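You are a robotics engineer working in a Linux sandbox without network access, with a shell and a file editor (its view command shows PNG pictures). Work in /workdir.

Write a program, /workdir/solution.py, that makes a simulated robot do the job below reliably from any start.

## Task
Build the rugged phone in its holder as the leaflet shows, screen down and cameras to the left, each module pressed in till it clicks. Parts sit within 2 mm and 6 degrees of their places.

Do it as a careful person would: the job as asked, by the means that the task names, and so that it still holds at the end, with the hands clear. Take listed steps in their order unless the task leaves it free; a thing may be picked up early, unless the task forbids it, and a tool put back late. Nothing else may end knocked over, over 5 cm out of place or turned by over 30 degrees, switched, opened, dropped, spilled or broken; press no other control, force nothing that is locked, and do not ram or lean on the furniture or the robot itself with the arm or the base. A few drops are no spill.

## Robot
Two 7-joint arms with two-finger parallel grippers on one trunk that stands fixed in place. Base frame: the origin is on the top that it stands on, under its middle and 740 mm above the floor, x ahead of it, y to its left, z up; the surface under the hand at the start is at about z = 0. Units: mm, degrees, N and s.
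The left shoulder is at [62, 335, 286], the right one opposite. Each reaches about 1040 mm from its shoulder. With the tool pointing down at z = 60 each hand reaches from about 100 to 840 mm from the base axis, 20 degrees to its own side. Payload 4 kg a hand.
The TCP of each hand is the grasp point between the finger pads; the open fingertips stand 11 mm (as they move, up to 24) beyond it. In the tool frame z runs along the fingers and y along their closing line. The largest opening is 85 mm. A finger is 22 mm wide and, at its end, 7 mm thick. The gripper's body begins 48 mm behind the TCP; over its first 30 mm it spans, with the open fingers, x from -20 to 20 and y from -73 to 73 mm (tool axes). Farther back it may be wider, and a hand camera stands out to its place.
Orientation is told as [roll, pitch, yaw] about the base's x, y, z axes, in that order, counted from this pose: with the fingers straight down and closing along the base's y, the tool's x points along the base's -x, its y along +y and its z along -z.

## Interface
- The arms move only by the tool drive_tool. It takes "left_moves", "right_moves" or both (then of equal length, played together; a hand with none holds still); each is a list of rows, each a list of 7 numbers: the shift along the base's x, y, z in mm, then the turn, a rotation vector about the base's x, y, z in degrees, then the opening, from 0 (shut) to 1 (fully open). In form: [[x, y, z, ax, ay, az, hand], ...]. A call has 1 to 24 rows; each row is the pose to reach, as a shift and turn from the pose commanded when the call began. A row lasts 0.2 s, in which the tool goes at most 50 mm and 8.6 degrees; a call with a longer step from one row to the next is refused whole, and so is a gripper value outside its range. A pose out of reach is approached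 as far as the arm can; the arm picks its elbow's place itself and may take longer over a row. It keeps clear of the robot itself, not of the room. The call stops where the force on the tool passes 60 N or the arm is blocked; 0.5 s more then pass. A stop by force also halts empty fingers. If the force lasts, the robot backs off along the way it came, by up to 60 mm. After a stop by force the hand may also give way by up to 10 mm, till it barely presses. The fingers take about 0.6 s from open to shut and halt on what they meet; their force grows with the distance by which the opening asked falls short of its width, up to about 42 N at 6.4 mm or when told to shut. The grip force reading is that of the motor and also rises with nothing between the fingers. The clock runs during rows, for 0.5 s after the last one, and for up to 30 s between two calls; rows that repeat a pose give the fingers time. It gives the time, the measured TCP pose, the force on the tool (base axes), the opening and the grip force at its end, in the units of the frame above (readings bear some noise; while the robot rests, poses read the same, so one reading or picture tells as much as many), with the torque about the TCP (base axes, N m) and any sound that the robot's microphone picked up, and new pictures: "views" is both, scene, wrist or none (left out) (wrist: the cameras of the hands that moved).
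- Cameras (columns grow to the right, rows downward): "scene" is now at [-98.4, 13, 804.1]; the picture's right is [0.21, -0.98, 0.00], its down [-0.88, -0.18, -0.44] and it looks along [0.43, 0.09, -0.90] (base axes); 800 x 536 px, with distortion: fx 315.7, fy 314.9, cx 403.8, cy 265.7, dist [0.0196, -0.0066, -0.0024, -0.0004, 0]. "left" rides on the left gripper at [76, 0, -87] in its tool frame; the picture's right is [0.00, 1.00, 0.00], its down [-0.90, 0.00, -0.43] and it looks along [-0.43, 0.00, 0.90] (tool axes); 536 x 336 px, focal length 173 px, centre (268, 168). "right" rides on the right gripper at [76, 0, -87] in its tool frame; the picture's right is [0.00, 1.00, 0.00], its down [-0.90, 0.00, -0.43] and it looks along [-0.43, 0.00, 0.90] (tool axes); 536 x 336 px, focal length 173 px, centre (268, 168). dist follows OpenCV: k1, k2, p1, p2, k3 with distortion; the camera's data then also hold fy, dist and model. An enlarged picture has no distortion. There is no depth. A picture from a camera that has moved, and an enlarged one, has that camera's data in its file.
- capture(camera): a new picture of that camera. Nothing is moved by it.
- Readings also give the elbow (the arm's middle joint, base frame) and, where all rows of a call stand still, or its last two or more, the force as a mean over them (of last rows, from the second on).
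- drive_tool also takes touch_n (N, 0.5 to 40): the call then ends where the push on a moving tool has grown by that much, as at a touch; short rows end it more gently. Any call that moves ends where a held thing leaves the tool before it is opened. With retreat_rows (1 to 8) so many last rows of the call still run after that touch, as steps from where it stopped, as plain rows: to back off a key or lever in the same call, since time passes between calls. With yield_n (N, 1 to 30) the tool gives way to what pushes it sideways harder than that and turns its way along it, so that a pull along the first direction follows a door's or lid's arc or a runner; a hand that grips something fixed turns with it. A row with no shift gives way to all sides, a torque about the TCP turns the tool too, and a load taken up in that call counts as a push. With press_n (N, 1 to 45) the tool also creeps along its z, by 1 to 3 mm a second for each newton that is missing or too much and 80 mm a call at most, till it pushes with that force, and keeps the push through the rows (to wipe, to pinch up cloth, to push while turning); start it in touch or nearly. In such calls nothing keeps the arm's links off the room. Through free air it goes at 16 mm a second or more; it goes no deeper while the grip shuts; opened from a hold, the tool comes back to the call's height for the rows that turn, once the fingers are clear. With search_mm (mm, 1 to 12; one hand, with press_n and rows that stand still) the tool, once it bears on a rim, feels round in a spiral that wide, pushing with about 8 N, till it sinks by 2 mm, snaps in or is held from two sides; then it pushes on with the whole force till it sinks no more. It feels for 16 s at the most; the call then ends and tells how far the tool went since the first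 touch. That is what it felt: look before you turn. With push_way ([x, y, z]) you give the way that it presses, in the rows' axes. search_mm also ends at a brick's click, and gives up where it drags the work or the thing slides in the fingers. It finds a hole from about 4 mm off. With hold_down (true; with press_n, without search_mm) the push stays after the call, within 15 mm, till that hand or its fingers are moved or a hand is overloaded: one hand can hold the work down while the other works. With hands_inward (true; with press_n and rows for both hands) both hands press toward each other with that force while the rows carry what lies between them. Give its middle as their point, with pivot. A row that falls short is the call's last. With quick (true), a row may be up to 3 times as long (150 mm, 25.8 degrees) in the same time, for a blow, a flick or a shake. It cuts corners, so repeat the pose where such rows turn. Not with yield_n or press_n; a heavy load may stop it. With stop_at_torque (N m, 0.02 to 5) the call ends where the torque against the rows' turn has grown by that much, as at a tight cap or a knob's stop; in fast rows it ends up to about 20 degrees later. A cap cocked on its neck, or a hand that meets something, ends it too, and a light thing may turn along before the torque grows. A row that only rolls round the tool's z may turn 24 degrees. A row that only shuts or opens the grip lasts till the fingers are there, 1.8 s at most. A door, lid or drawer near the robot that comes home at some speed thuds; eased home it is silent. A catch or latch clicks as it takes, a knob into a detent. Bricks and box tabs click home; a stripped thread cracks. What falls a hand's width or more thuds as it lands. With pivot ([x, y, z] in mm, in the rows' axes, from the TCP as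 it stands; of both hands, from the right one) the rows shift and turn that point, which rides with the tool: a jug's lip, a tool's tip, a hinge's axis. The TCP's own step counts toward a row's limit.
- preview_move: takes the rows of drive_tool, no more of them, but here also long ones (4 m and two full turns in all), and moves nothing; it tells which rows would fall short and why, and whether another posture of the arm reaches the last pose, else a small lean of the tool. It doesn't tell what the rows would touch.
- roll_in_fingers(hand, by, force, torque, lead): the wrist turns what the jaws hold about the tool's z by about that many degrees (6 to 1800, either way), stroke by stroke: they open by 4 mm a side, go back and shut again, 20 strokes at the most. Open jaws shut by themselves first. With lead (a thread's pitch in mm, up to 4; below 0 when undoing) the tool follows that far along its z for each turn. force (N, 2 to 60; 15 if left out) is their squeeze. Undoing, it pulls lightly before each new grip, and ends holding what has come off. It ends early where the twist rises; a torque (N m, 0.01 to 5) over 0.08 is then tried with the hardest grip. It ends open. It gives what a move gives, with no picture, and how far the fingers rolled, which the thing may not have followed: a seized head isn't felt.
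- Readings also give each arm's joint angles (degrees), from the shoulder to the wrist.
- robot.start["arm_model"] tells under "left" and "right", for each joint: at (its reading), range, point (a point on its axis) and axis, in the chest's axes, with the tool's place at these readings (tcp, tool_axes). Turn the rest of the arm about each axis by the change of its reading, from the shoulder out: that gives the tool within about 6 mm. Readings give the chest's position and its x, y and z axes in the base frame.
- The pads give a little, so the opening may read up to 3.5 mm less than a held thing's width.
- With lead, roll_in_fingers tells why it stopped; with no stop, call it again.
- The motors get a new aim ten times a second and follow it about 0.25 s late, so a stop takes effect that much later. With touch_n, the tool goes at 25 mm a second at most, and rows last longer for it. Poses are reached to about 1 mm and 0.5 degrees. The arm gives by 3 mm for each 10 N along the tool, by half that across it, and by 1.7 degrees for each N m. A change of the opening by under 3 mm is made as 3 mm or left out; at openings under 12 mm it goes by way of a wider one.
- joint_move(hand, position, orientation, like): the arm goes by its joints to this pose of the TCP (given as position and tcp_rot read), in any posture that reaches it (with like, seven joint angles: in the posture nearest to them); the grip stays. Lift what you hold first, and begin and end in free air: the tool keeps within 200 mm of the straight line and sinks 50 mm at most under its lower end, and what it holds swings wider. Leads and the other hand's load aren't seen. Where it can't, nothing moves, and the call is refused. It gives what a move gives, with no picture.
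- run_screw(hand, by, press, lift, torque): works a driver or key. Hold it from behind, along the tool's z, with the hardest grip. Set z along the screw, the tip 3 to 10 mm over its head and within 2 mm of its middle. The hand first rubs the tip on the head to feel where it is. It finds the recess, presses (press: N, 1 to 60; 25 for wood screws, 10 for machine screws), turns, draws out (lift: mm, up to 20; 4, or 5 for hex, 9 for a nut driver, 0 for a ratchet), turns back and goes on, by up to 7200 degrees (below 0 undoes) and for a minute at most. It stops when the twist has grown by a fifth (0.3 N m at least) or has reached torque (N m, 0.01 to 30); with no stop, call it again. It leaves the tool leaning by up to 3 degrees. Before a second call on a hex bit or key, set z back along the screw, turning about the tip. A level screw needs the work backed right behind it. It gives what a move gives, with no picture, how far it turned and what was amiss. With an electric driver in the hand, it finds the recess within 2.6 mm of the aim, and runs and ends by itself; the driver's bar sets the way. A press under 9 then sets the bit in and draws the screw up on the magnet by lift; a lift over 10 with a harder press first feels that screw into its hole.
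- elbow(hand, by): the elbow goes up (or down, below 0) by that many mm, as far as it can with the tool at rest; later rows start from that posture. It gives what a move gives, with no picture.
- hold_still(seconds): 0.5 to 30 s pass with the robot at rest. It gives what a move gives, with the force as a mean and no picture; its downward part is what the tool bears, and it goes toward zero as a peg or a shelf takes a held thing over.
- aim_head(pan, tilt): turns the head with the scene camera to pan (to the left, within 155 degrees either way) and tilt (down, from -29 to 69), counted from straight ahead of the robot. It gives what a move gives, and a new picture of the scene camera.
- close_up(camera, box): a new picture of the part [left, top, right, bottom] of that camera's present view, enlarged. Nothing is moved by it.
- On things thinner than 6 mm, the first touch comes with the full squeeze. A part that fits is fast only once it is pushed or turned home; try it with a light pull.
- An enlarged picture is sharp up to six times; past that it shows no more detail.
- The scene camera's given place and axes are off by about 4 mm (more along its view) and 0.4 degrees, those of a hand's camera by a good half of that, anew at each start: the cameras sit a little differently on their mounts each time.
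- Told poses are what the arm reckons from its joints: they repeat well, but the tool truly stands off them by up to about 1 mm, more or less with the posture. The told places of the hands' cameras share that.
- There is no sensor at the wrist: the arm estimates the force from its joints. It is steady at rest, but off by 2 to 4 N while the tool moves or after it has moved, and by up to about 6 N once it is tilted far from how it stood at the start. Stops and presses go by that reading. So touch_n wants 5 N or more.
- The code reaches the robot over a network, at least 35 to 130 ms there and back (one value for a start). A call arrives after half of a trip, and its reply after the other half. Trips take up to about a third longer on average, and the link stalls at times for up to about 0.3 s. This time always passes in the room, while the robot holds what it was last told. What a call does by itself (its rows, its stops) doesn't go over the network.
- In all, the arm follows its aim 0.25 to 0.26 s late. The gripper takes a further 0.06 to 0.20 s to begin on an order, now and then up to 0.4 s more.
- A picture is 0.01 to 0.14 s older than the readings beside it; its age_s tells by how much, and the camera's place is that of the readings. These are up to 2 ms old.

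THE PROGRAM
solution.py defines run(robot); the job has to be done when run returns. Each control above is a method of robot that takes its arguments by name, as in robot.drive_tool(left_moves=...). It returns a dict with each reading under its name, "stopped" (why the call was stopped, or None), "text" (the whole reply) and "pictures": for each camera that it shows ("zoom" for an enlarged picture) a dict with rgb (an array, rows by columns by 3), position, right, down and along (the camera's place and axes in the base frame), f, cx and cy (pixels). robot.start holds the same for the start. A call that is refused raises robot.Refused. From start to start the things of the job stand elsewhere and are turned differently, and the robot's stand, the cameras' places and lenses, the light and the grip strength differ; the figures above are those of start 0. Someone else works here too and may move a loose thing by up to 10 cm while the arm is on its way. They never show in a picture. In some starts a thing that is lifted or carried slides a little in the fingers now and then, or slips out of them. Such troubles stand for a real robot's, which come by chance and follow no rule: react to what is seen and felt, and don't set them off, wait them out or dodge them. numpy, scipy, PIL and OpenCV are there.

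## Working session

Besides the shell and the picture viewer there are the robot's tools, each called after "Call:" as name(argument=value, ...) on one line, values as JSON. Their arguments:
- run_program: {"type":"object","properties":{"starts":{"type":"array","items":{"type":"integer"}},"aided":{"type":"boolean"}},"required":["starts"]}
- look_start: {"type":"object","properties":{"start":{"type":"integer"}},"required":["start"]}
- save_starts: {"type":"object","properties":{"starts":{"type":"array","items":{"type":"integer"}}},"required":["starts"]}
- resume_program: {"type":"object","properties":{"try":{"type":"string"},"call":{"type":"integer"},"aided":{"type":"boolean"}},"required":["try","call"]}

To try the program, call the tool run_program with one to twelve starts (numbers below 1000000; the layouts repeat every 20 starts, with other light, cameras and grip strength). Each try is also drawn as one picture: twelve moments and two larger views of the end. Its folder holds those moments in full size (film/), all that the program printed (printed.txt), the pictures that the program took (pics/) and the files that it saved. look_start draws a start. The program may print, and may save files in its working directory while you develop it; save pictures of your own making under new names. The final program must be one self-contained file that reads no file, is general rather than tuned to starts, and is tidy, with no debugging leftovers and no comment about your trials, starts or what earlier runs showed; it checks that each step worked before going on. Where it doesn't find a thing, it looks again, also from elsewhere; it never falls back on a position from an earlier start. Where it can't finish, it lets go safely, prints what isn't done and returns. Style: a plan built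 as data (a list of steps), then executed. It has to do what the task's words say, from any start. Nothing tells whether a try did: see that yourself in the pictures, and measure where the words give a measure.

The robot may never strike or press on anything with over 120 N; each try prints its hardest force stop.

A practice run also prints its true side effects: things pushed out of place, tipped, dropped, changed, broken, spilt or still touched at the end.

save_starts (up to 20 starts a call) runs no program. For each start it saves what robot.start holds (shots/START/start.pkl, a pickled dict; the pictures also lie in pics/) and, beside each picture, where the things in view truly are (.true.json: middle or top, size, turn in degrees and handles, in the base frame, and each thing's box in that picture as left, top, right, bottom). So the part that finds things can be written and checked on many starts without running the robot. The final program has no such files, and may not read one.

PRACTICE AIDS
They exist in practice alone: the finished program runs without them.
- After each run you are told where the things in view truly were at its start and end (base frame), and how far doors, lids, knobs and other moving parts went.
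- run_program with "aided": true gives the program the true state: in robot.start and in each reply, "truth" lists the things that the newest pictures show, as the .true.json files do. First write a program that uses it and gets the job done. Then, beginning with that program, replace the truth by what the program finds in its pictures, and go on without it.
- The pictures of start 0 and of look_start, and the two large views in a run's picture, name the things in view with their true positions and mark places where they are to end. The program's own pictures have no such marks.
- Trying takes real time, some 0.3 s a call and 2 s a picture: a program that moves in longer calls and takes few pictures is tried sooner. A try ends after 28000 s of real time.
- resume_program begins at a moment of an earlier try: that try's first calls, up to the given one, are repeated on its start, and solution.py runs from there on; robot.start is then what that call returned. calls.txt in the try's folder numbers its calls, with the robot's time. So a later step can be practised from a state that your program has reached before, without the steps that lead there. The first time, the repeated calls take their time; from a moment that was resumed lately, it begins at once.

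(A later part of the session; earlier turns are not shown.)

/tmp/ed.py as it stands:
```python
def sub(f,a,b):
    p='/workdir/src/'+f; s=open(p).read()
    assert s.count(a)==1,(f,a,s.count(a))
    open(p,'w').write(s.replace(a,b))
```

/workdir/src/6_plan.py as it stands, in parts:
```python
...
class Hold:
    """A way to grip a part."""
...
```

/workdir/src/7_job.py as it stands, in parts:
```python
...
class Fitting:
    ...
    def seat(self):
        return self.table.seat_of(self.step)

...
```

```bash
cd /workdir && grep -n "either_way" -A8 src/6_plan.py | head -60 && grep -n "bite" src/*.py && diff src_ctx12a/6_plan.py src/6_plan.py; ls
```

```text
79:def either_way(length, width, top, at=(0, 0)):
80-    """The two ways to grip a block. Fingertips far below a thin one would leave it far to fall onto its seat."""
81-    bite = min(Hold.bite, top + 0.4)
82-    return Hold("u", length, top, at, bite), Hold("v", width, top, bite=bite)
83-
84-
85-PLAN = [
86-    Step("frame", "screen frame", (0, 0, 0), (Hold("v", 64, 4, bite=7),), (10, 0, 4), clicks=False),
87:    Step("antenna", "antenna block", (-67.5, 17.5, 4), either_way(8, 11, 5), (0, 0, 5)),
88:    Step("earpiece", "earpiece", (-67.5, 0, 4), either_way(8, 14, 5), (0, -3, 5)),
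89:    Step("motor", "coin motor", (-67.5, -18, 4), either_way(9, 9, 4.1), (0, -4.5, 4.2)),
90-    Step("board", "main board", (-35.5, 0, 4),
91-         (Hold("v", 52, 2.1, (9, 0), bite=3), Hold("u", 47.5, 3.4, (0, -14))), (1, 0, 6)),
92:    Step("speaker", "loudspeaker", (58.5, -13, 4), either_way(21, 22, 5.2), (0, 0, 6)),
93:    Step("charge", "charge board", (58.5, 13, 4), either_way(21, 22, 2.1), (0, -1, 5.5)),
94:    Step("card", "card module", (-31.5, -17, 6), either_way(14, 12, 4.1, (0, -2)), (0, -3.5, 4)),
95:    Step("shield", "copper shield", (-31.5, 17, 6), either_way(14, 12, 4.1, (0, 3.5)), (0, 4.5, 4)),
96:    Step("small", "small camera", (-51, 16, 6), either_way(9, 9, 5.1), (0, 0, 6.2)),
97:    Step("medium", "medium camera", (-51, 0, 6), either_way(11, 11, 5.6), (0, -3, 6.7)),
98:    Step("large", "large camera", (-51, -17, 6), either_way(13, 13, 6.1), (0, -3, 7.2)),
99:    Step("cell", "cell", (18, 0, 4), either_way(52, 48, 5.7)[::-1], (0, 0, 6.2)),
100-    Step("ribbon", "bridge ribbon", (18.25, 12, 6),
101-         (Hold("v", 9, 7.7), *[Hold("v", 10, 7, (34.75 * end, 0)) for end in SIGNS]), (0, 0, 7.7)),
102-    Step("link", "power link", (-10.5, -14, 6), (Hold("v", 10, 7, (-6, 0)),), (-5, 0, 7.1)),
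103:    Step("coil", "charging coil", (24, -10, 10), either_way(26, 22, 2.5, (0, -2)), (0, 0, 3)),
104-    Step("cover", "back cover", (0, 0, 4), (Hold("v", 64, 12, bite=6),), (0, 0, 12)),
105:    Step("grip", "finger grip", (28, 0, 16), either_way(50, 18, 4.1)[::-1], (0, 0, 4)),
106:    Step("reader", "fingerprint reader", (-24, 0, 16), either_way(12, 12, 4.1)[::-1], (0, 0, 4)),
107:    Step("window", "camera window", (-51, 0, 16), either_way(18, 50, 4.1), (0, 0, 4.2)),
108-]
109-
110-
src/6_plan.py:10:    bite: float = 3.9       # how far down its sides the fingertips go
src/6_plan.py:15:        to_corner = min(PAD_HALF_WIDTH, 0.4 * self.bite / (slope + 1e-9))
src/6_plan.py:16:        middle = tool_pose((*self.at, self.top - self.bite + 0.5 * to_corner * slope),
src/6_plan.py:76:        return Hold(self.holds[0].closing, 0, self.press[2], self.press[:2], bite=0)
src/6_plan.py:81:    bite = min(Hold.bite, top + 0.4)
src/6_plan.py:82:    return Hold("u", length, top, at, bite), Hold("v", width, top, bite=bite)
src/6_plan.py:86:    Step("frame", "screen frame", (0, 0, 0), (Hold("v", 64, 4, bite=7),), (10, 0, 4), clicks=False),
src/6_plan.py:91:         (Hold("v", 52, 2.1, (9, 0), bite=3), Hold("u", 47.5, 3.4, (0, -14))), (1, 0, 6)),
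src/6_plan.py:104:    Step("cover", "back cover", (0, 0, 4), (Hold("v", 64, 12, bite=6),), (0, 0, 12)),
src/7_job.py:35:    bite: float = 0.0       # how far down its sides the fingertips can get
src/7_job.py:48:        return self.usual.inverse().apply((*self.hold.at, self.hold.top - self.hold.bite))
src/7_job.py:241:                    lack = max(0, rise - max(0, hold.bite - 3.5))
src/7_job.py:244:                        best, least = replace(grasp, tool=tool, opening=hold.width + gap, bite=hold.bite - rise), cost
src/7_job.py:357:        height = max(guess.p[2] + max(0, grasp.hold.bite - 7), around + model.top - 12) + HOVER
src/7_job.py:575:        hemmed_in = self.grasp.bite < LEAST_BITE and self.model.gap(part, self.seat) > NEAR_SEAT
src/7_job.py:617:        self.table.log("drag", self.step, arm, extra=(bearing, self.grasp.bite, tool))
80c80,82
<     return Hold("u", length, top, at), Hold("v", width, top)
---
>     """The two ways to grip a block. Fingertips far below a thin one would leave it far to fall onto its seat."""
>     bite = min(Hold.bite, top + 0.4)
>     return Hold("u", length, top, at, bite), Hold("v", width, top, bite=bite)
88c90,91
<     Step("board", "main board", (-35.5, 0, 4), (Hold("v", 52, 2.1, (9, 0)), Hold("u", 47.5, 3.4, (0, -14))), (1, 0, 6)),
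---
>     Step("board", "main board", (-35.5, 0, 4),
>          (Hold("v", 52, 2.1, (9, 0), bite=3), Hold("u", 47.5, 3.4, (0, -14))), (1, 0, 6)),
97,98c100,101
<     Step("ribbon", "bridge ribbon", (18.25, 12, 6), (Hold("v", 9, 7.7), *[Hold("v", 10, 7, (34.75 * end, 0)) for end in SIGNS]),
<          (0, 0, 7.7)),
---
>     Step("ribbon", "bridge ribbon", (18.25, 12, 6),
>          (Hold("v", 9, 7.7), *[Hold("v", 10, 7, (34.75 * end, 0)) for end in SIGNS]), (0, 0, 7.7)),
__pycache__
dev
exp
final.py
last.sh
mk.sh
pics
runs
shots
solution.py
src
src_ctx11
src_ctx12a
src_ctx2
src_ctx3
src_ctx4
src_ctx5
src_ctx6
src_ctx7
src_ctx8
src_ctx9
start0
```

```bash
cd /workdir && cp -r src src_ctx12b && cd dev && python - <<'E'
from ed import sub
sub('6_plan.py','''    """The two ways to grip a block. Fingertips far below a thin one would leave it far to fall onto its seat."""
    bite = min(Hold.bite, top + 0.4)
    return Hold("u", length, top, at, bite), Hold("v", width, top, bite=bite)
''','''    """The two ways to grip a block: along it and across it."""
    return Hold("u", length, top, at), Hold("v", width, top)
''')
sub('6_plan.py','''(Hold("v", 52, 2.1, (9, 0), bite=3), Hold''','''(Hold("v", 52, 2.1, (9, 0)), Hold''')
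E
cd .. && diff -r src_ctx12a src; cat final.py; cat mk.sh
```

```text
diff -r src_ctx12a/3_parts.py src/3_parts.py
31a32,36
>     @property
>     def core(self):
>         """The middle of the solid under the face."""
>         return self.u, self.v, self.z - self.depth / 2
> 
64c69
<         uprights = [] if self.is_disc else [line_edge(corner, corner - (0, 0, self.depth), 5) for corner in self.corners]
---
>         uprights = [line_edge(corner, corner - (0, 0, self.depth), 5) for corner in self.corners if not self.is_disc]
70,71c75
<         return [(Pose.level(self.u, self.v, self.z - self.depth / 2, yaw), half)
<                 for yaw in ((0, 30, 60) if self.is_disc else (0,))]
---
>         return [(Pose.level(*self.core, yaw), half) for yaw in ((0, 30, 60) if self.is_disc else (0,))]
diff -r src_ctx12a/4_find.py src/4_find.py
68c68
<             u, v, z = self.own.apply((face.u, face.v, face.z - face.depth / 2))
---
>             u, v, z = self.own.apply(face.core)
77c77
<         for face in sorted(self.bodies, key=lambda body: self.own.apply((body.u, body.v, body.z - body.depth / 2)) @ sight):
---
>         for face in sorted(self.bodies, key=lambda body: self.own.apply(body.core) @ sight):
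82c82,83
<                     yield side - np.outer(side[:, 2] - self.level, sight), np.add(MAT, 80.0 if normal[2] > 0.01 else 22.0)
---
>                     shade = np.add(MAT, 80.0 if normal[2] > 0.01 else 22.0)
>                     yield side - np.outer(side[:, 2] - self.level, sight), shade
193,194c194,195
<     found = []
<     for _, pose in search(model, views, Pose(centre), reach, np.arange(0, model.symmetry, turn_step), rough, count, known):
---
>     rough_yaws, found = np.arange(0, model.symmetry, turn_step), []
>     for _, pose in search(model, views, Pose(centre), reach, rough_yaws, rough, count, known):
209c210,211
<     return [(Pose.level(*middle, 0, yaw), Face(0, 0, MAT_HEIGHT, *np.add(size, step))) for middle, size, yaw in rectangles]
---
>     return [(Pose.level(*middle, 0, yaw), Face(0, 0, MAT_HEIGHT, *np.add(size, step)))
>             for middle, size, yaw in rectangles]
253a256,258
>     def agreement(turned):
>         return view.edge_agreement(*carried(turned, visible_edges(model, turned, view, model.wireframe)))
> 
255,256c260
<     return max((pose @ Pose.level(0, 0, 0, yaw) for yaw in np.linspace(-reach, reach, 91)),
<                key=lambda turned: view.edge_agreement(*carried(turned, visible_edges(model, turned, view, model.wireframe))))
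---
>     return max((pose @ Pose.level(0, 0, 0, yaw) for yaw in np.linspace(-reach, reach, 91)), key=agreement)
diff -r src_ctx12a/5_arm.py src/5_arm.py
112c112,113
<         return [self.swing_sign * bearing, lift, 0, bend, 0, 180 - lift - bend, self.roll_sign * (twist - 180)]
---
>         angles = self.swing_sign * bearing, lift, 0, bend, 0, 180 - lift - bend, self.roll_sign * (twist - 180)
>         return [float(angle) for angle in angles]
186,187c187,188
<             self.reading = self.robot.joint_move(hand=self.side, position=target.p.tolist(), orientation=angles.tolist(),
<                                                  like=[float(angle) for angle in self.upright_posture(target)])
---
>             self.reading = self.robot.joint_move(hand=self.side, position=target.p.tolist(),
>                                                  orientation=angles.tolist(), like=self.upright_posture(target))
221c222,226
<         picture = self.robot.close_up(camera=self.side, box=np.r_[corner, corner + size].tolist())["pictures"]["zoom"]
---
>         try:
>             reply = self.robot.close_up(camera=self.side, box=np.r_[corner, corner + size].tolist())
>         except self.robot.Refused as refusal:
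>             raise Trouble(f"the {self.side} camera gave no picture: {refusal}") from refusal
>         picture = reply["pictures"]["zoom"]
diff -r src_ctx12a/6_plan.py src/6_plan.py
79a80
>     """The two ways to grip a block: along it and across it."""
88c89,90
<     Step("board", "main board", (-35.5, 0, 4), (Hold("v", 52, 2.1, (9, 0)), Hold("u", 47.5, 3.4, (0, -14))), (1, 0, 6)),
---
>     Step("board", "main board", (-35.5, 0, 4),
>          (Hold("v", 52, 2.1, (9, 0)), Hold("u", 47.5, 3.4, (0, -14))), (1, 0, 6)),
97,98c99,100
<     Step("ribbon", "bridge ribbon", (18.25, 12, 6), (Hold("v", 9, 7.7), *[Hold("v", 10, 7, (34.75 * end, 0)) for end in SIGNS]),
<          (0, 0, 7.7)),
---
>     Step("ribbon", "bridge ribbon", (18.25, 12, 6),
>          (Hold("v", 9, 7.7), *[Hold("v", 10, 7, (34.75 * end, 0)) for end in SIGNS]), (0, 0, 7.7)),
diff -r src_ctx12a/7_job.py src/7_job.py
80,81c80,81
<     def nearest_arms(self, point):
<         return sorted(self.arms, key=lambda arm: np.linalg.norm(arm.shoulder[:2] - point[:2]))
---
>     def nearest_arm(self, point):
>         return min(self.arms, key=lambda arm: np.linalg.norm(arm.shoulder[:2] - point[:2]))
104c104,105
<             models = {name: MODELS[name] for name in names if name not in self.places and MODELS[name].size > least_size}
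---
>             models = {name: MODELS[name] for name in names
>                       if name not in self.places and MODELS[name].size > least_size}
133c134
<         areas = [(self.nearest_arms(centre)[0].scan(centre, reach, FINE_TILE), centre, reach) for centre, reach in boxes]
---
>         areas = [(self.nearest_arm(centre).scan(centre, reach, FINE_TILE), centre, reach) for centre, reach in boxes]
240c241
<                     lack = max(0, 3.5 - (hold.bite - rise))
---
>                     lack = max(0, rise - max(0, hold.bite - 3.5))
254c255,256
<             return sum(np.maximum(relief.under(room + shift) - room[:, 2], 0).mean() for room in rooms for shift in shifts)
---
>             return sum(np.maximum(relief.under(room + shift) - room[:, 2], 0).mean()
>                        for room, shift in product(rooms, shifts))
277,278c279,281
<         poses = [arm.aim] + [arm.within_reach(Pose((*point, place.p[2] + CARRY_CLEARANCE), pose.R @ held.R) @ held.inverse())
<                              for pose, point in zip(turns, spaced_evenly(way, len(turns)))]
---
>         parts = [Pose((*point, place.p[2] + CARRY_CLEARANCE), pose.R @ held.R)
>                  for pose, point in zip(turns, spaced_evenly(way, len(turns)))]
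>         poses = [arm.aim] + [arm.within_reach(part @ held.inverse()) for part in parts]
324c327
<         """Which way up a part lies, with the merit and the pose: upright if its top shows clearly, else as fits best."""
---
>         """How a part lies, with the merit and the pose: upright if its top shows clearly, else as fits best."""
"""Builds the debug-free solution.py from src."""
import ast, glob, re
text = "".join(open(f).read() for f in sorted(glob.glob("/workdir/src/[0-8]_*.py")))
tree = ast.parse(text); drop = set()
for node in ast.walk(tree):
    if isinstance(node, ast.Expr) and isinstance(node.value, ast.Call) and getattr(node.value.func, "attr", "") == "log":
        drop |= set(range(node.lineno, node.end_lineno + 1))
    if isinstance(node, ast.FunctionDef) and node.name == "log":
        drop |= set(range(node.lineno - 1, node.end_lineno + 1))
out = "".join(l for i, l in enumerate(text.splitlines(True), 1) if i not in drop).rstrip() + "\n"
ast.parse(out)
open("/workdir/solution.py", "w").write(out)
print(len(out.splitlines()), "lines; longest", max(map(len, out.splitlines())), "; log left:", len(re.findall(r"\.log\(", out)))
#!/bin/bash
# mk.sh [RUN PART]
cd /workdir; cat src/[0-9]_*.py > solution.py
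if [ -n "$1" ]; then d=$(ls -d /workdir/runs/$1*|head -1); echo "RESUME=('$d/state_$2.pkl','$2')" >> solution.py; grep "^== $2 " $d/log.txt; fi
cd /tmp; python -c "import sys; sys.path.insert(0,'/workdir'); import solution"
```

```bash
cd /workdir/dev && python - <<'E'
from ed import sub
sub('7_job.py','lack = max(0, rise - max(0, hold.bite - 3.5))','lack = max(0, 3.5 - (hold.bite - rise))')
E
cd .. && python final.py && cd /tmp && python -c "import sys; sys.path.insert(0,'/workdir'); import solution" && cd /workdir && sed -n 1,420p solution.py
```

```text
1957 lines; longest 120 ; log left: 0
"""Builds the rugged phone in its holder, part by part, in the order of the leaflet.

Every part is found in pictures, gripped near the fingertips, set on its seat, looked at and then
pressed with the shut fingertips till it clicks. Lengths are in mm, angles in degrees. A part's own
frame has u along the phone (cameras at -u), v across it and z up from the part's foot.
"""
from contextlib import contextmanager, suppress
from copy import copy
from dataclasses import dataclass, replace
from functools import cached_property, lru_cache
from itertools import product

import cv2
import numpy as np
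from scipy.optimize import least_squares
from scipy.sparse import coo_matrix
from scipy.sparse.csgraph import dijkstra
from scipy.spatial.transform import Rotation


class Trouble(Exception):
    """Something that did not work out; the step may be tried again."""


# ---------------------------------------------------------------- geometry

SIGNS = (-1, 1)


def turn(vector):
    """The rotation matrix of a rotation vector."""
    return Rotation.from_rotvec(vector, degrees=True).as_matrix()


def turn_vector(matrix):
    return Rotation.from_matrix(matrix).as_rotvec(degrees=True)


def unit(vector):
    return vector / np.linalg.norm(vector)


def angle_between(a, b):
    return np.degrees(np.arctan2(np.linalg.norm(np.cross(a, b)), np.dot(a, b)))


def wrap(angle, period=360.0):
    return (angle + period / 2) % period - period / 2


class Pose:
    """A rigid frame: its origin p, and its axes as the columns of R."""

    def __init__(self, p=(0, 0, 0), R=np.eye(3)):
        self.p, self.R = np.array(p, float), np.array(R, float)

    @staticmethod
    def level(x, y, z, yaw=0.0):
        return Pose((x, y, z), turn((0, 0, yaw)))

    def __matmul__(self, other):
        return Pose(self.apply(other.p), self.R @ other.R)

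    def apply(self, points):
        return np.asarray(points, float) @ self.R.T + self.p

    def inverse(self):
        return Pose(-self.p @ self.R, self.R.T)

    def shifted(self, by):
        return Pose(self.p + by, self.R)

    def nudged(self, by):
        """This frame after a shift and a turn (six numbers) in its own axes."""
        return self @ Pose(by[:3], turn(by[3:6]))

    def turned_about(self, point, vector):
        """This frame after a turn about a point, both in the axes that it is given in."""
        return Pose(point, turn(vector)) @ self.shifted(np.negative(point))

    @property
    def yaw(self):
        return np.degrees(np.arctan2(self.R[1, 0], self.R[0, 0]))

    @property
    def tilt(self):
        return np.degrees(np.arccos(np.clip(self.R[2, 2], -1, 1)))


def mean_pose(poses):
    return Pose(np.mean([pose.p for pose in poses], axis=0),
                Rotation.from_matrix([pose.R for pose in poses]).mean().as_matrix())


# ---------------------------------------------------------------- pictures

class View:
    """An enlarged picture with the pose of its camera (axes: right, down, along)."""

    def __init__(self, picture, camera, tool=None, blinds=()):
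        self.rgb = np.asarray(picture["rgb"], np.uint8)
        self.f = picture["f"]
        self.centre = np.array([picture["cx"], picture["cy"]])
        self.size = np.array(self.rgb.shape[1::-1])
        self.camera, self.tool = camera, tool
        self.blinds = list(blinds)

    def shifted(self, by):
        other = copy(self)
        other.camera = self.camera.shifted(by)
        return other

    @lru_cache(maxsize=16)
    def blurred(self, width):
        return cv2.GaussianBlur(self.rgb.astype(np.float32), (0, 0), max(width, 0.1))

    @cached_property
    def smooth(self):
        return self.blurred(0.9)

    def project(self, points):
        local = (points - self.camera.p) @ self.camera.R
        return self.centre + self.f * local[..., :2] / np.maximum(local[..., 2:], 1.0)

    def contains(self, pixels, margin=0):
        return np.all((pixels > margin) & (pixels < self.size - margin), axis=-1)

    def sample(self, pixels):
        at = (pixels - 0.5).astype(np.float32)
        return cv2.remap(self.smooth, at[..., 0], at[..., 1], cv2.INTER_LINEAR, borderMode=cv2.BORDER_REPLICATE)

    def pixels_per_mm(self, point):
        return self.f / ((point - self.camera.p) @ self.camera.R[:, 2])

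    def shows(self, points, solids=()):
        """Which points lie in the picture with no finger and none of the solids before them."""
        free = self.contains(self.project(points), 4)
        for pose, half in [*self.blinds, *solids]:
            local = pose.inverse()
            start = local.apply(self.camera.p)
            ray = local.apply(points) - start
            ray[np.abs(ray) < 1e-9] = 1e-9
            a, b = (-half - start) / ray, (half - start) / ray
            enter, leave = np.minimum(a, b).max(1), np.maximum(a, b).min(1)
            free &= ~((enter < leave) & (enter < 0.998) & (leave > 0))
        return free

    def trace(self, points, tangents):
        """Where edge points come to lie in the picture, and the directions along and across them."""
        pixels = self.project(points)
        along = self.project(points + 0.1 * tangents) - pixels
        along /= np.maximum(np.linalg.norm(along, axis=1, keepdims=True), 1e-9)
        return pixels, along, along[:, ::-1] * [1, -1]

    def find_edges(self, points, tangents, reach):
        """The nearest strong edge across each point: its pixel, its normal and whether there is one."""
        pixels, along, across = self.trace(points, tangents)
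        steps = np.arange(-np.ceil(reach) - 1.5, np.ceil(reach) + 1.6, 0.5)
        line = pixels[:, None] + across[:, None] * steps[:, None]
        profile = np.mean([self.sample(line + along[:, None] * k) for k in (-2, 0, 2)], axis=0)
        slope = np.linalg.norm(profile[:, 2:] - profile[:, :-2], axis=2)
        before, middle, after, steps = slope[:, :-2], slope[:, 1:-1], slope[:, 2:], steps[2:-2]
        peaks = middle * (middle >= before) * (middle >= after) * np.exp(-(steps / reach) ** 2)
        best = (np.arange(len(points)), peaks.argmax(1))
        a, b, c = before[best], middle[best], after[best]
        offset = steps[best[1]] + 0.25 * np.clip((a - c) / np.minimum(a - 2 * b + c, -1e-6), -1, 1)
        return pixels + across * offset[:, None], across, (peaks[best] > 0) & (b > EDGE_SLOPE)

    def edge_votes(self, points, tangents, shifts):
        """For each shift of the edge points, how many of them lie on edges of the picture."""
        across = self.trace(points, tangents)[2]
        pixels = self.project(points + shifts[:, None])
        slope = np.linalg.norm(self.sample(pixels + across) - self.sample(pixels - across), axis=2)
        return np.tanh(slope / (6 * EDGE_SLOPE)).sum(1)

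    def edge_agreement(self, points, tangents):
        """How much more the picture changes across the edge points than along them, however faint it is."""
        pixels, along, across = self.trace(points, tangents)
        steps = np.array([across, 3 * along])
        over, by = np.linalg.norm(self.sample(pixels + steps) - self.sample(pixels - steps), axis=2)
        return np.mean((over - by) / (over + by + 3 * EDGE_SLOPE))


EDGE_SLOPE = 3.5


def align(views, edges_at, spread, reaches):
    """Fits a model's edges to pictures.

    edges_at(x) gives points and tangents for each view; x starts at zero and is expected to stay
    within about `spread`. Returns x and the share of the points that lie on an edge.
    """
    x = np.zeros(len(spread))
    for reach in reaches:
        found = [view.find_edges(*edges, reach) for view, edges in zip(views, edges_at(x))]

        def gaps(x):
            return np.concatenate([((view.project(points) - pixels) * normals).sum(1)[good]
                                   for view, (points, _), (pixels, normals, good)
                                   in zip(views, edges_at(x), found)])

        soft = max(0.5, reach / 4)

        def costs(x):
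            gap = gaps(x)
            return np.r_[np.sign(gap) * np.sqrt(np.log1p((gap / soft) ** 2)) * EDGE_WEIGHT, x / spread]

        x = least_squares(costs, x, x_scale=spread, max_nfev=15).x
    return x, np.sum(np.abs(gaps(x)) < 1.0) / sum(len(good) for *_, good in found)


EDGE_WEIGHT = 0.7


def grid(steps, dimensions):
    """All points with these steps along each of the first axes, and zero along the others."""
    axes = np.meshgrid(*[steps] * dimensions, *[[0.0]] * (3 - dimensions))
    return np.column_stack([axis.ravel() for axis in axes])


def line_edge(start, end, count):
    start, end = np.array(start, float), np.array(end, float)
    points = start + (end - start) * ((np.arange(count) + 0.5) / count)[:, None]
    return points, np.tile(unit(end - start), (count, 1))


def join(edges):
    return np.vstack([points for points, _ in edges]), np.vstack([tangents for _, tangents in edges])


def carried(pose, edges):
    return pose.apply(edges[0]), edges[1] @ pose.R.T


# ---------------------------------------------------------------- fingers

PAD_HALF_WIDTH, PAD_LENGTH, PAD_THICKNESS, PAD_FACING, PAD_CORNER = 10.95, 37.4, 6.57, 1.58, 4.9


def tip_reach(opening):
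    """How far the fingertips stand beyond the TCP."""
    return np.sqrt(57.5 ** 2 - (opening / 2 - 5.5) ** 2) - 33.2


def pad_edges(opening):
    """The edges of the finger pads that the hand camera sees, in the tool frame."""
    x, tip, root = PAD_HALF_WIDTH, tip_reach(opening), tip_reach(opening) - PAD_LENGTH
    corner_x, corner_z = x - 0.17 * PAD_CORNER, tip - 0.45 * PAD_CORNER
    edges = []
    for side in (-1, 1):
        face, seam, back = (side * (opening / 2 + depth) for depth in (0, PAD_FACING, PAD_THICKNESS))
        edges += [line_edge((x, back, tip - 6), (x, back, tip - 10), 4),
                  line_edge((x, seam, tip - 6), (x, seam, root + 2), 12),
                  line_edge((-x, face, tip - 6), (-x, face, root + 5), 12),
                  line_edge((-5, face, tip), (5, face, tip), 6),
                  line_edge((x, seam + 0.6 * side, root), (x, back - 2 * side, root), 5),
                  line_edge((corner_x, face + 0.7 * side, corner_z), (corner_x, back - 0.7 * side, corner_z), 6)]
    return join(edges)


def finger_soles(closed, opened):
    """Points on the undersides of the pads and of the links behind them, as they go between two openings."""
    x, y = np.array(list(product(np.linspace(-11.4, 11.4, 22), np.linspace(0, 7.2, 8)))).T
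    return np.vstack([np.c_[x, side * (opening / 2 + out), np.full(len(x), tip_reach(opening) - back)]
                      for opening in np.linspace(closed, opened, 3) for side in SIGNS
                      for out, back in ((y, 0), (PAD_THICKNESS + 2 * y, 14))])


def calibrate_mount(views, openings):
    """The hand camera's pose in the tool frame, from pictures of the fingers at several openings."""
    told = views[0].camera
    shifts = grid(np.arange(-6, 6.1, 0.5), 3)
    votes = sum(view.edge_votes(*pad_edges(opening), shifts) for view, opening in zip(views, openings))
    rough = told.shifted(-shifts[votes.argmax()])

    def edges_at(x):
        seen = told @ rough.nudged(x).inverse()
        return [carried(seen, pad_edges(opening + slack)) for opening, slack in zip(openings, x[6:])]

    spread = np.r_[3, 3, 3, 0.4, 0.4, 0.4, np.full(len(views), 0.4)]
    x, support = align(views, edges_at, spread, (5, 3, 2, 2))
    return rough.nudged(x), support


# ---------------------------------------------------------------- what the parts look like

SILVER, GREY, DARK, BLACK = (170, 172, 182), (135, 135, 145), (58, 58, 64), (30, 30, 32)
WHITE, CREAM, GOLD, COPPER = (225, 225, 220), (210, 205, 180), (190, 155, 80), (195, 125, 70)
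ORANGE, RED, LENS = (210, 120, 55), (165, 45, 42), (32, 36, 80)
OLIVE, GREEN, BLUE = (85, 108, 62), (55, 90, 72), (45, 65, 115)
BROWN, RUST, MAT = (90, 65, 25), (145, 70, 40), (25, 125, 175)
MAT_HEIGHT, STAND_HEIGHT, BED_HEIGHT = 5.0, 13.0, 20.0


@dataclass(frozen=True)
class Face:
    """A level rectangle or disc on a part. With a depth it is the top of a solid."""
    u: float
    v: float
    z: float
    length: float
    width: float
    colour: tuple = None
    depth: float = 0.0
    corner: float = 0.5
    sharp: bool = True

    @property
    def is_disc(self):
        return self.width == 0

    @property
    def half(self):
        return np.array([self.length, self.width or self.length]) / 2

    @property
    def core(self):
        """The middle of the solid under the face."""
        return self.u, self.v, self.z - self.depth / 2

    @cached_property
    def corners(self):
        if self.is_disc:
            angle = np.linspace(0, 2 * np.pi, 48, endpoint=False)
            shape = np.c_[np.cos(angle), np.sin(angle)]
        else:
            shape = np.array([(-1, -1), (1, -1), (1, 1), (-1, 1)])
        return np.insert(shape * self.half + (self.u, self.v), 2, self.z, axis=1)

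    @cached_property
    def outline(self):
        """Its corners, rounded."""
        angle = np.radians(np.add.outer((0, 90, 180, 270), np.linspace(1, 89, 12))).ravel()
        out, radius = np.c_[np.cos(angle), np.sin(angle)], min(*self.half, np.inf if self.is_disc else self.corner)
        return np.insert(np.sign(out) * (self.half - radius) + out * radius + (self.u, self.v), 2, self.z, axis=1)

    def edges(self):
        middle = np.array([self.u, self.v, self.z])
        if self.is_disc:
            angle = np.linspace(0, 2 * np.pi, int(8 + 2 * self.length), endpoint=False)
            cos, sin = np.cos(angle), np.sin(angle)
            return middle + self.length / 2 * np.c_[cos, sin, 0 * cos], np.c_[-sin, cos, 0 * cos]
        edges = []
        for along, across in (np.eye(3)[:2], np.eye(3)[1::-1]):
            run, offset = self.half @ along[:2] - self.corner, self.half @ across[:2] * across
            if run > 0.1:
                edges += [line_edge(middle + side * offset - run * along, middle + side * offset + run * along,
                                    int(2.5 * np.sqrt(run)) + 1) for side in (-1, 1)]
        return join(edges)

    def wireframe(self):
        """All edges of the solid under the face."""
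        uprights = [line_edge(corner, corner - (0, 0, self.depth), 5) for corner in self.corners if not self.is_disc]
        return join([self.edges(), replace(self, z=self.z - self.depth).edges(), *uprights])

    def boxes(self):
        """Poses and half sizes of boxes that fill the solid under the face."""
        half = np.r_[self.half * (0.7 if self.is_disc else 1.0), self.depth / 2] - 0.15
        return [(Pose.level(*self.core, yaw), half) for yaw in ((0, 30, 60) if self.is_disc else (0,))]


def disc(u, v, z, diameter, colour=None, **more):
    return Face(u, v, z, diameter, 0, colour, **more)


def stripes(count, pitch, z, length, width, colour):
    return [Face(0, (k - (count - 1) / 2) * pitch, z, length, width, colour) for k in range(count)]


def lens(v, z, ring, glass, pupil):
    return [disc(0, v, z, ring, SILVER), disc(0, v, z, glass, BLACK), disc(0, v, z, pupil, LENS)]


def camera_faces(size, height, colour):
    top = height + 1.25
    return [Face(0, 0, height - 0.1, size - 0.13, size - 0.13, colour, height),
            disc(0, 0, top, 0.82 * size, BLACK, sharp=False), *lens(0, top, 0.685 * size, 0.49 * size, 0.211 * size)]


def rim(u, v, z, length, width, colour=None):
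    """The low wall round a seat. The seat's own face comes after it and hollows it out."""
    return Face(u, v, z + 1.4, length + 3.2, width and width + 3.2, colour, sharp=False)


def pad(u, v, length, width, colour=GOLD, rim_colour=BLACK):
    """A seat on a circuit board: a flat pad inside a rim."""
    return [rim(u, v, 2, length, width, rim_colour), Face(u, v, 2.05, length + 0.12, width + 0.12, colour)]


def pocket(u, v, length, width):
    """A seat on the frame's floor."""
    return [rim(u, v, 4, length, width, BLACK), Face(u, v, 4.25, length + 0.3, width and width + 0.35, GREY)]


FACES = {
    "holder": [Face(0, 0, 8, 194, 100, SILVER, corner=8, sharp=False), Face(0, 0, 20, 135.7, 47.7, DARK, 12, 2),
               *[Face(80 * end, 0, 25, 7, 27, ORANGE, sharp=False) for end in SIGNS],
               *[Face(52 * end, 36 * side, 25, 12, 7, ORANGE, sharp=False) for end in SIGNS for side in SIGNS]],
    "frame": [Face(0, 0, 3.8, 151.8, 63.8, GREY, 3.8, 11), *pocket(-67.5, 17.5, 8, 11), *pocket(-67.5, 0, 8, 14),
              *pocket(-67.5, -18, 9, 0), *pocket(-35.5, 0, 48, 52), *pocket(18, 0, 52, 48),
              *pocket(58.5, 13, 21, 22), *pocket(58.5, -13, 21, 22),
              Face(-35.5, 0, 4.05, 30, 34, ORANGE), Face(18, 0, 4.05, 44, 40, DARK),
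              Face(-73, 0, 6.4, 2, 8, sharp=False), Face(73, 0, 6.4, 2, 20, sharp=False),
              *[Face(u, 29 * side, 6.4, 16, 2, sharp=False) for u in (-47, 49) for side in SIGNS]],
    "antenna": [Face(0, 0, 4.85, 7.9, 10.9, CREAM, 4.85, 1), *stripes(3, 3, 5.15, 6, 1.3, GOLD)],
    "earpiece": [Face(0, 0, 4.9, 7.95, 13.95, DARK, 4.9, 1), Face(0, 0, 5.05, 6, 11, SILVER),
                 *stripes(5, 1.8, 5.15, 4, 1, BLACK)],
    "motor": [disc(0, 0, 4.1, 9, SILVER, depth=4.45), disc(0, 0, 4.25, 6.9, DARK)],
    "board": [Face(0, 0, 1.85, 47.7, 51.8, GREEN, 1.85, 1), *pad(-15.5, 16, 9, 9), *pad(-15.5, 0, 11, 11),
              *pad(-15.5, -17, 13, 13), *pad(4, 17, 14.4, 12.2, BLACK, SILVER), *pad(4, -17, 14, 12, GOLD, SILVER),
              *pad(19, 12, 6, 10), *pad(19, -14, 6, 10), Face(4, 1, 6, 13.9, 13, SILVER, 4, 1)],
    "speaker": [Face(0, 0, 5.3, 20.6, 21.7, DARK, 5.3, 3), Face(0, 0, 6.1, 15, 17, SILVER, corner=2),
                *stripes(7, 1.857, 6.15, 10, 1, BLACK)],
    "charge": [Face(0, 0, 1.85, 20.7, 21.8, BLUE, 1.85, 1),
               *[Face(5.27 * end, 7, 2, 7.1, 5, DARK, sharp=False) for end in SIGNS],
               *[Face(5.27 * end, 9.78, 2, 8.4, 0.6, WHITE) for end in SIGNS],
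               *[Face(u * end, 7.9, 2, 0.65, 3.6, WHITE) for u in (1.4, 9.15) for end in SIGNS],
               *pad(-5.5, -1, 6, 10), Face(5.5, -1, 5.5, 9, 11, SILVER, 3.5, sharp=False)],
    "card": [Face(0, 0, 3.85, 13.9, 11.9, WHITE, 3.85, 1), Face(0, 0, 4.1, 9, 7, GOLD),
             *stripes(3, 2.33, 4.15, 9, 1.3, BROWN)],
```

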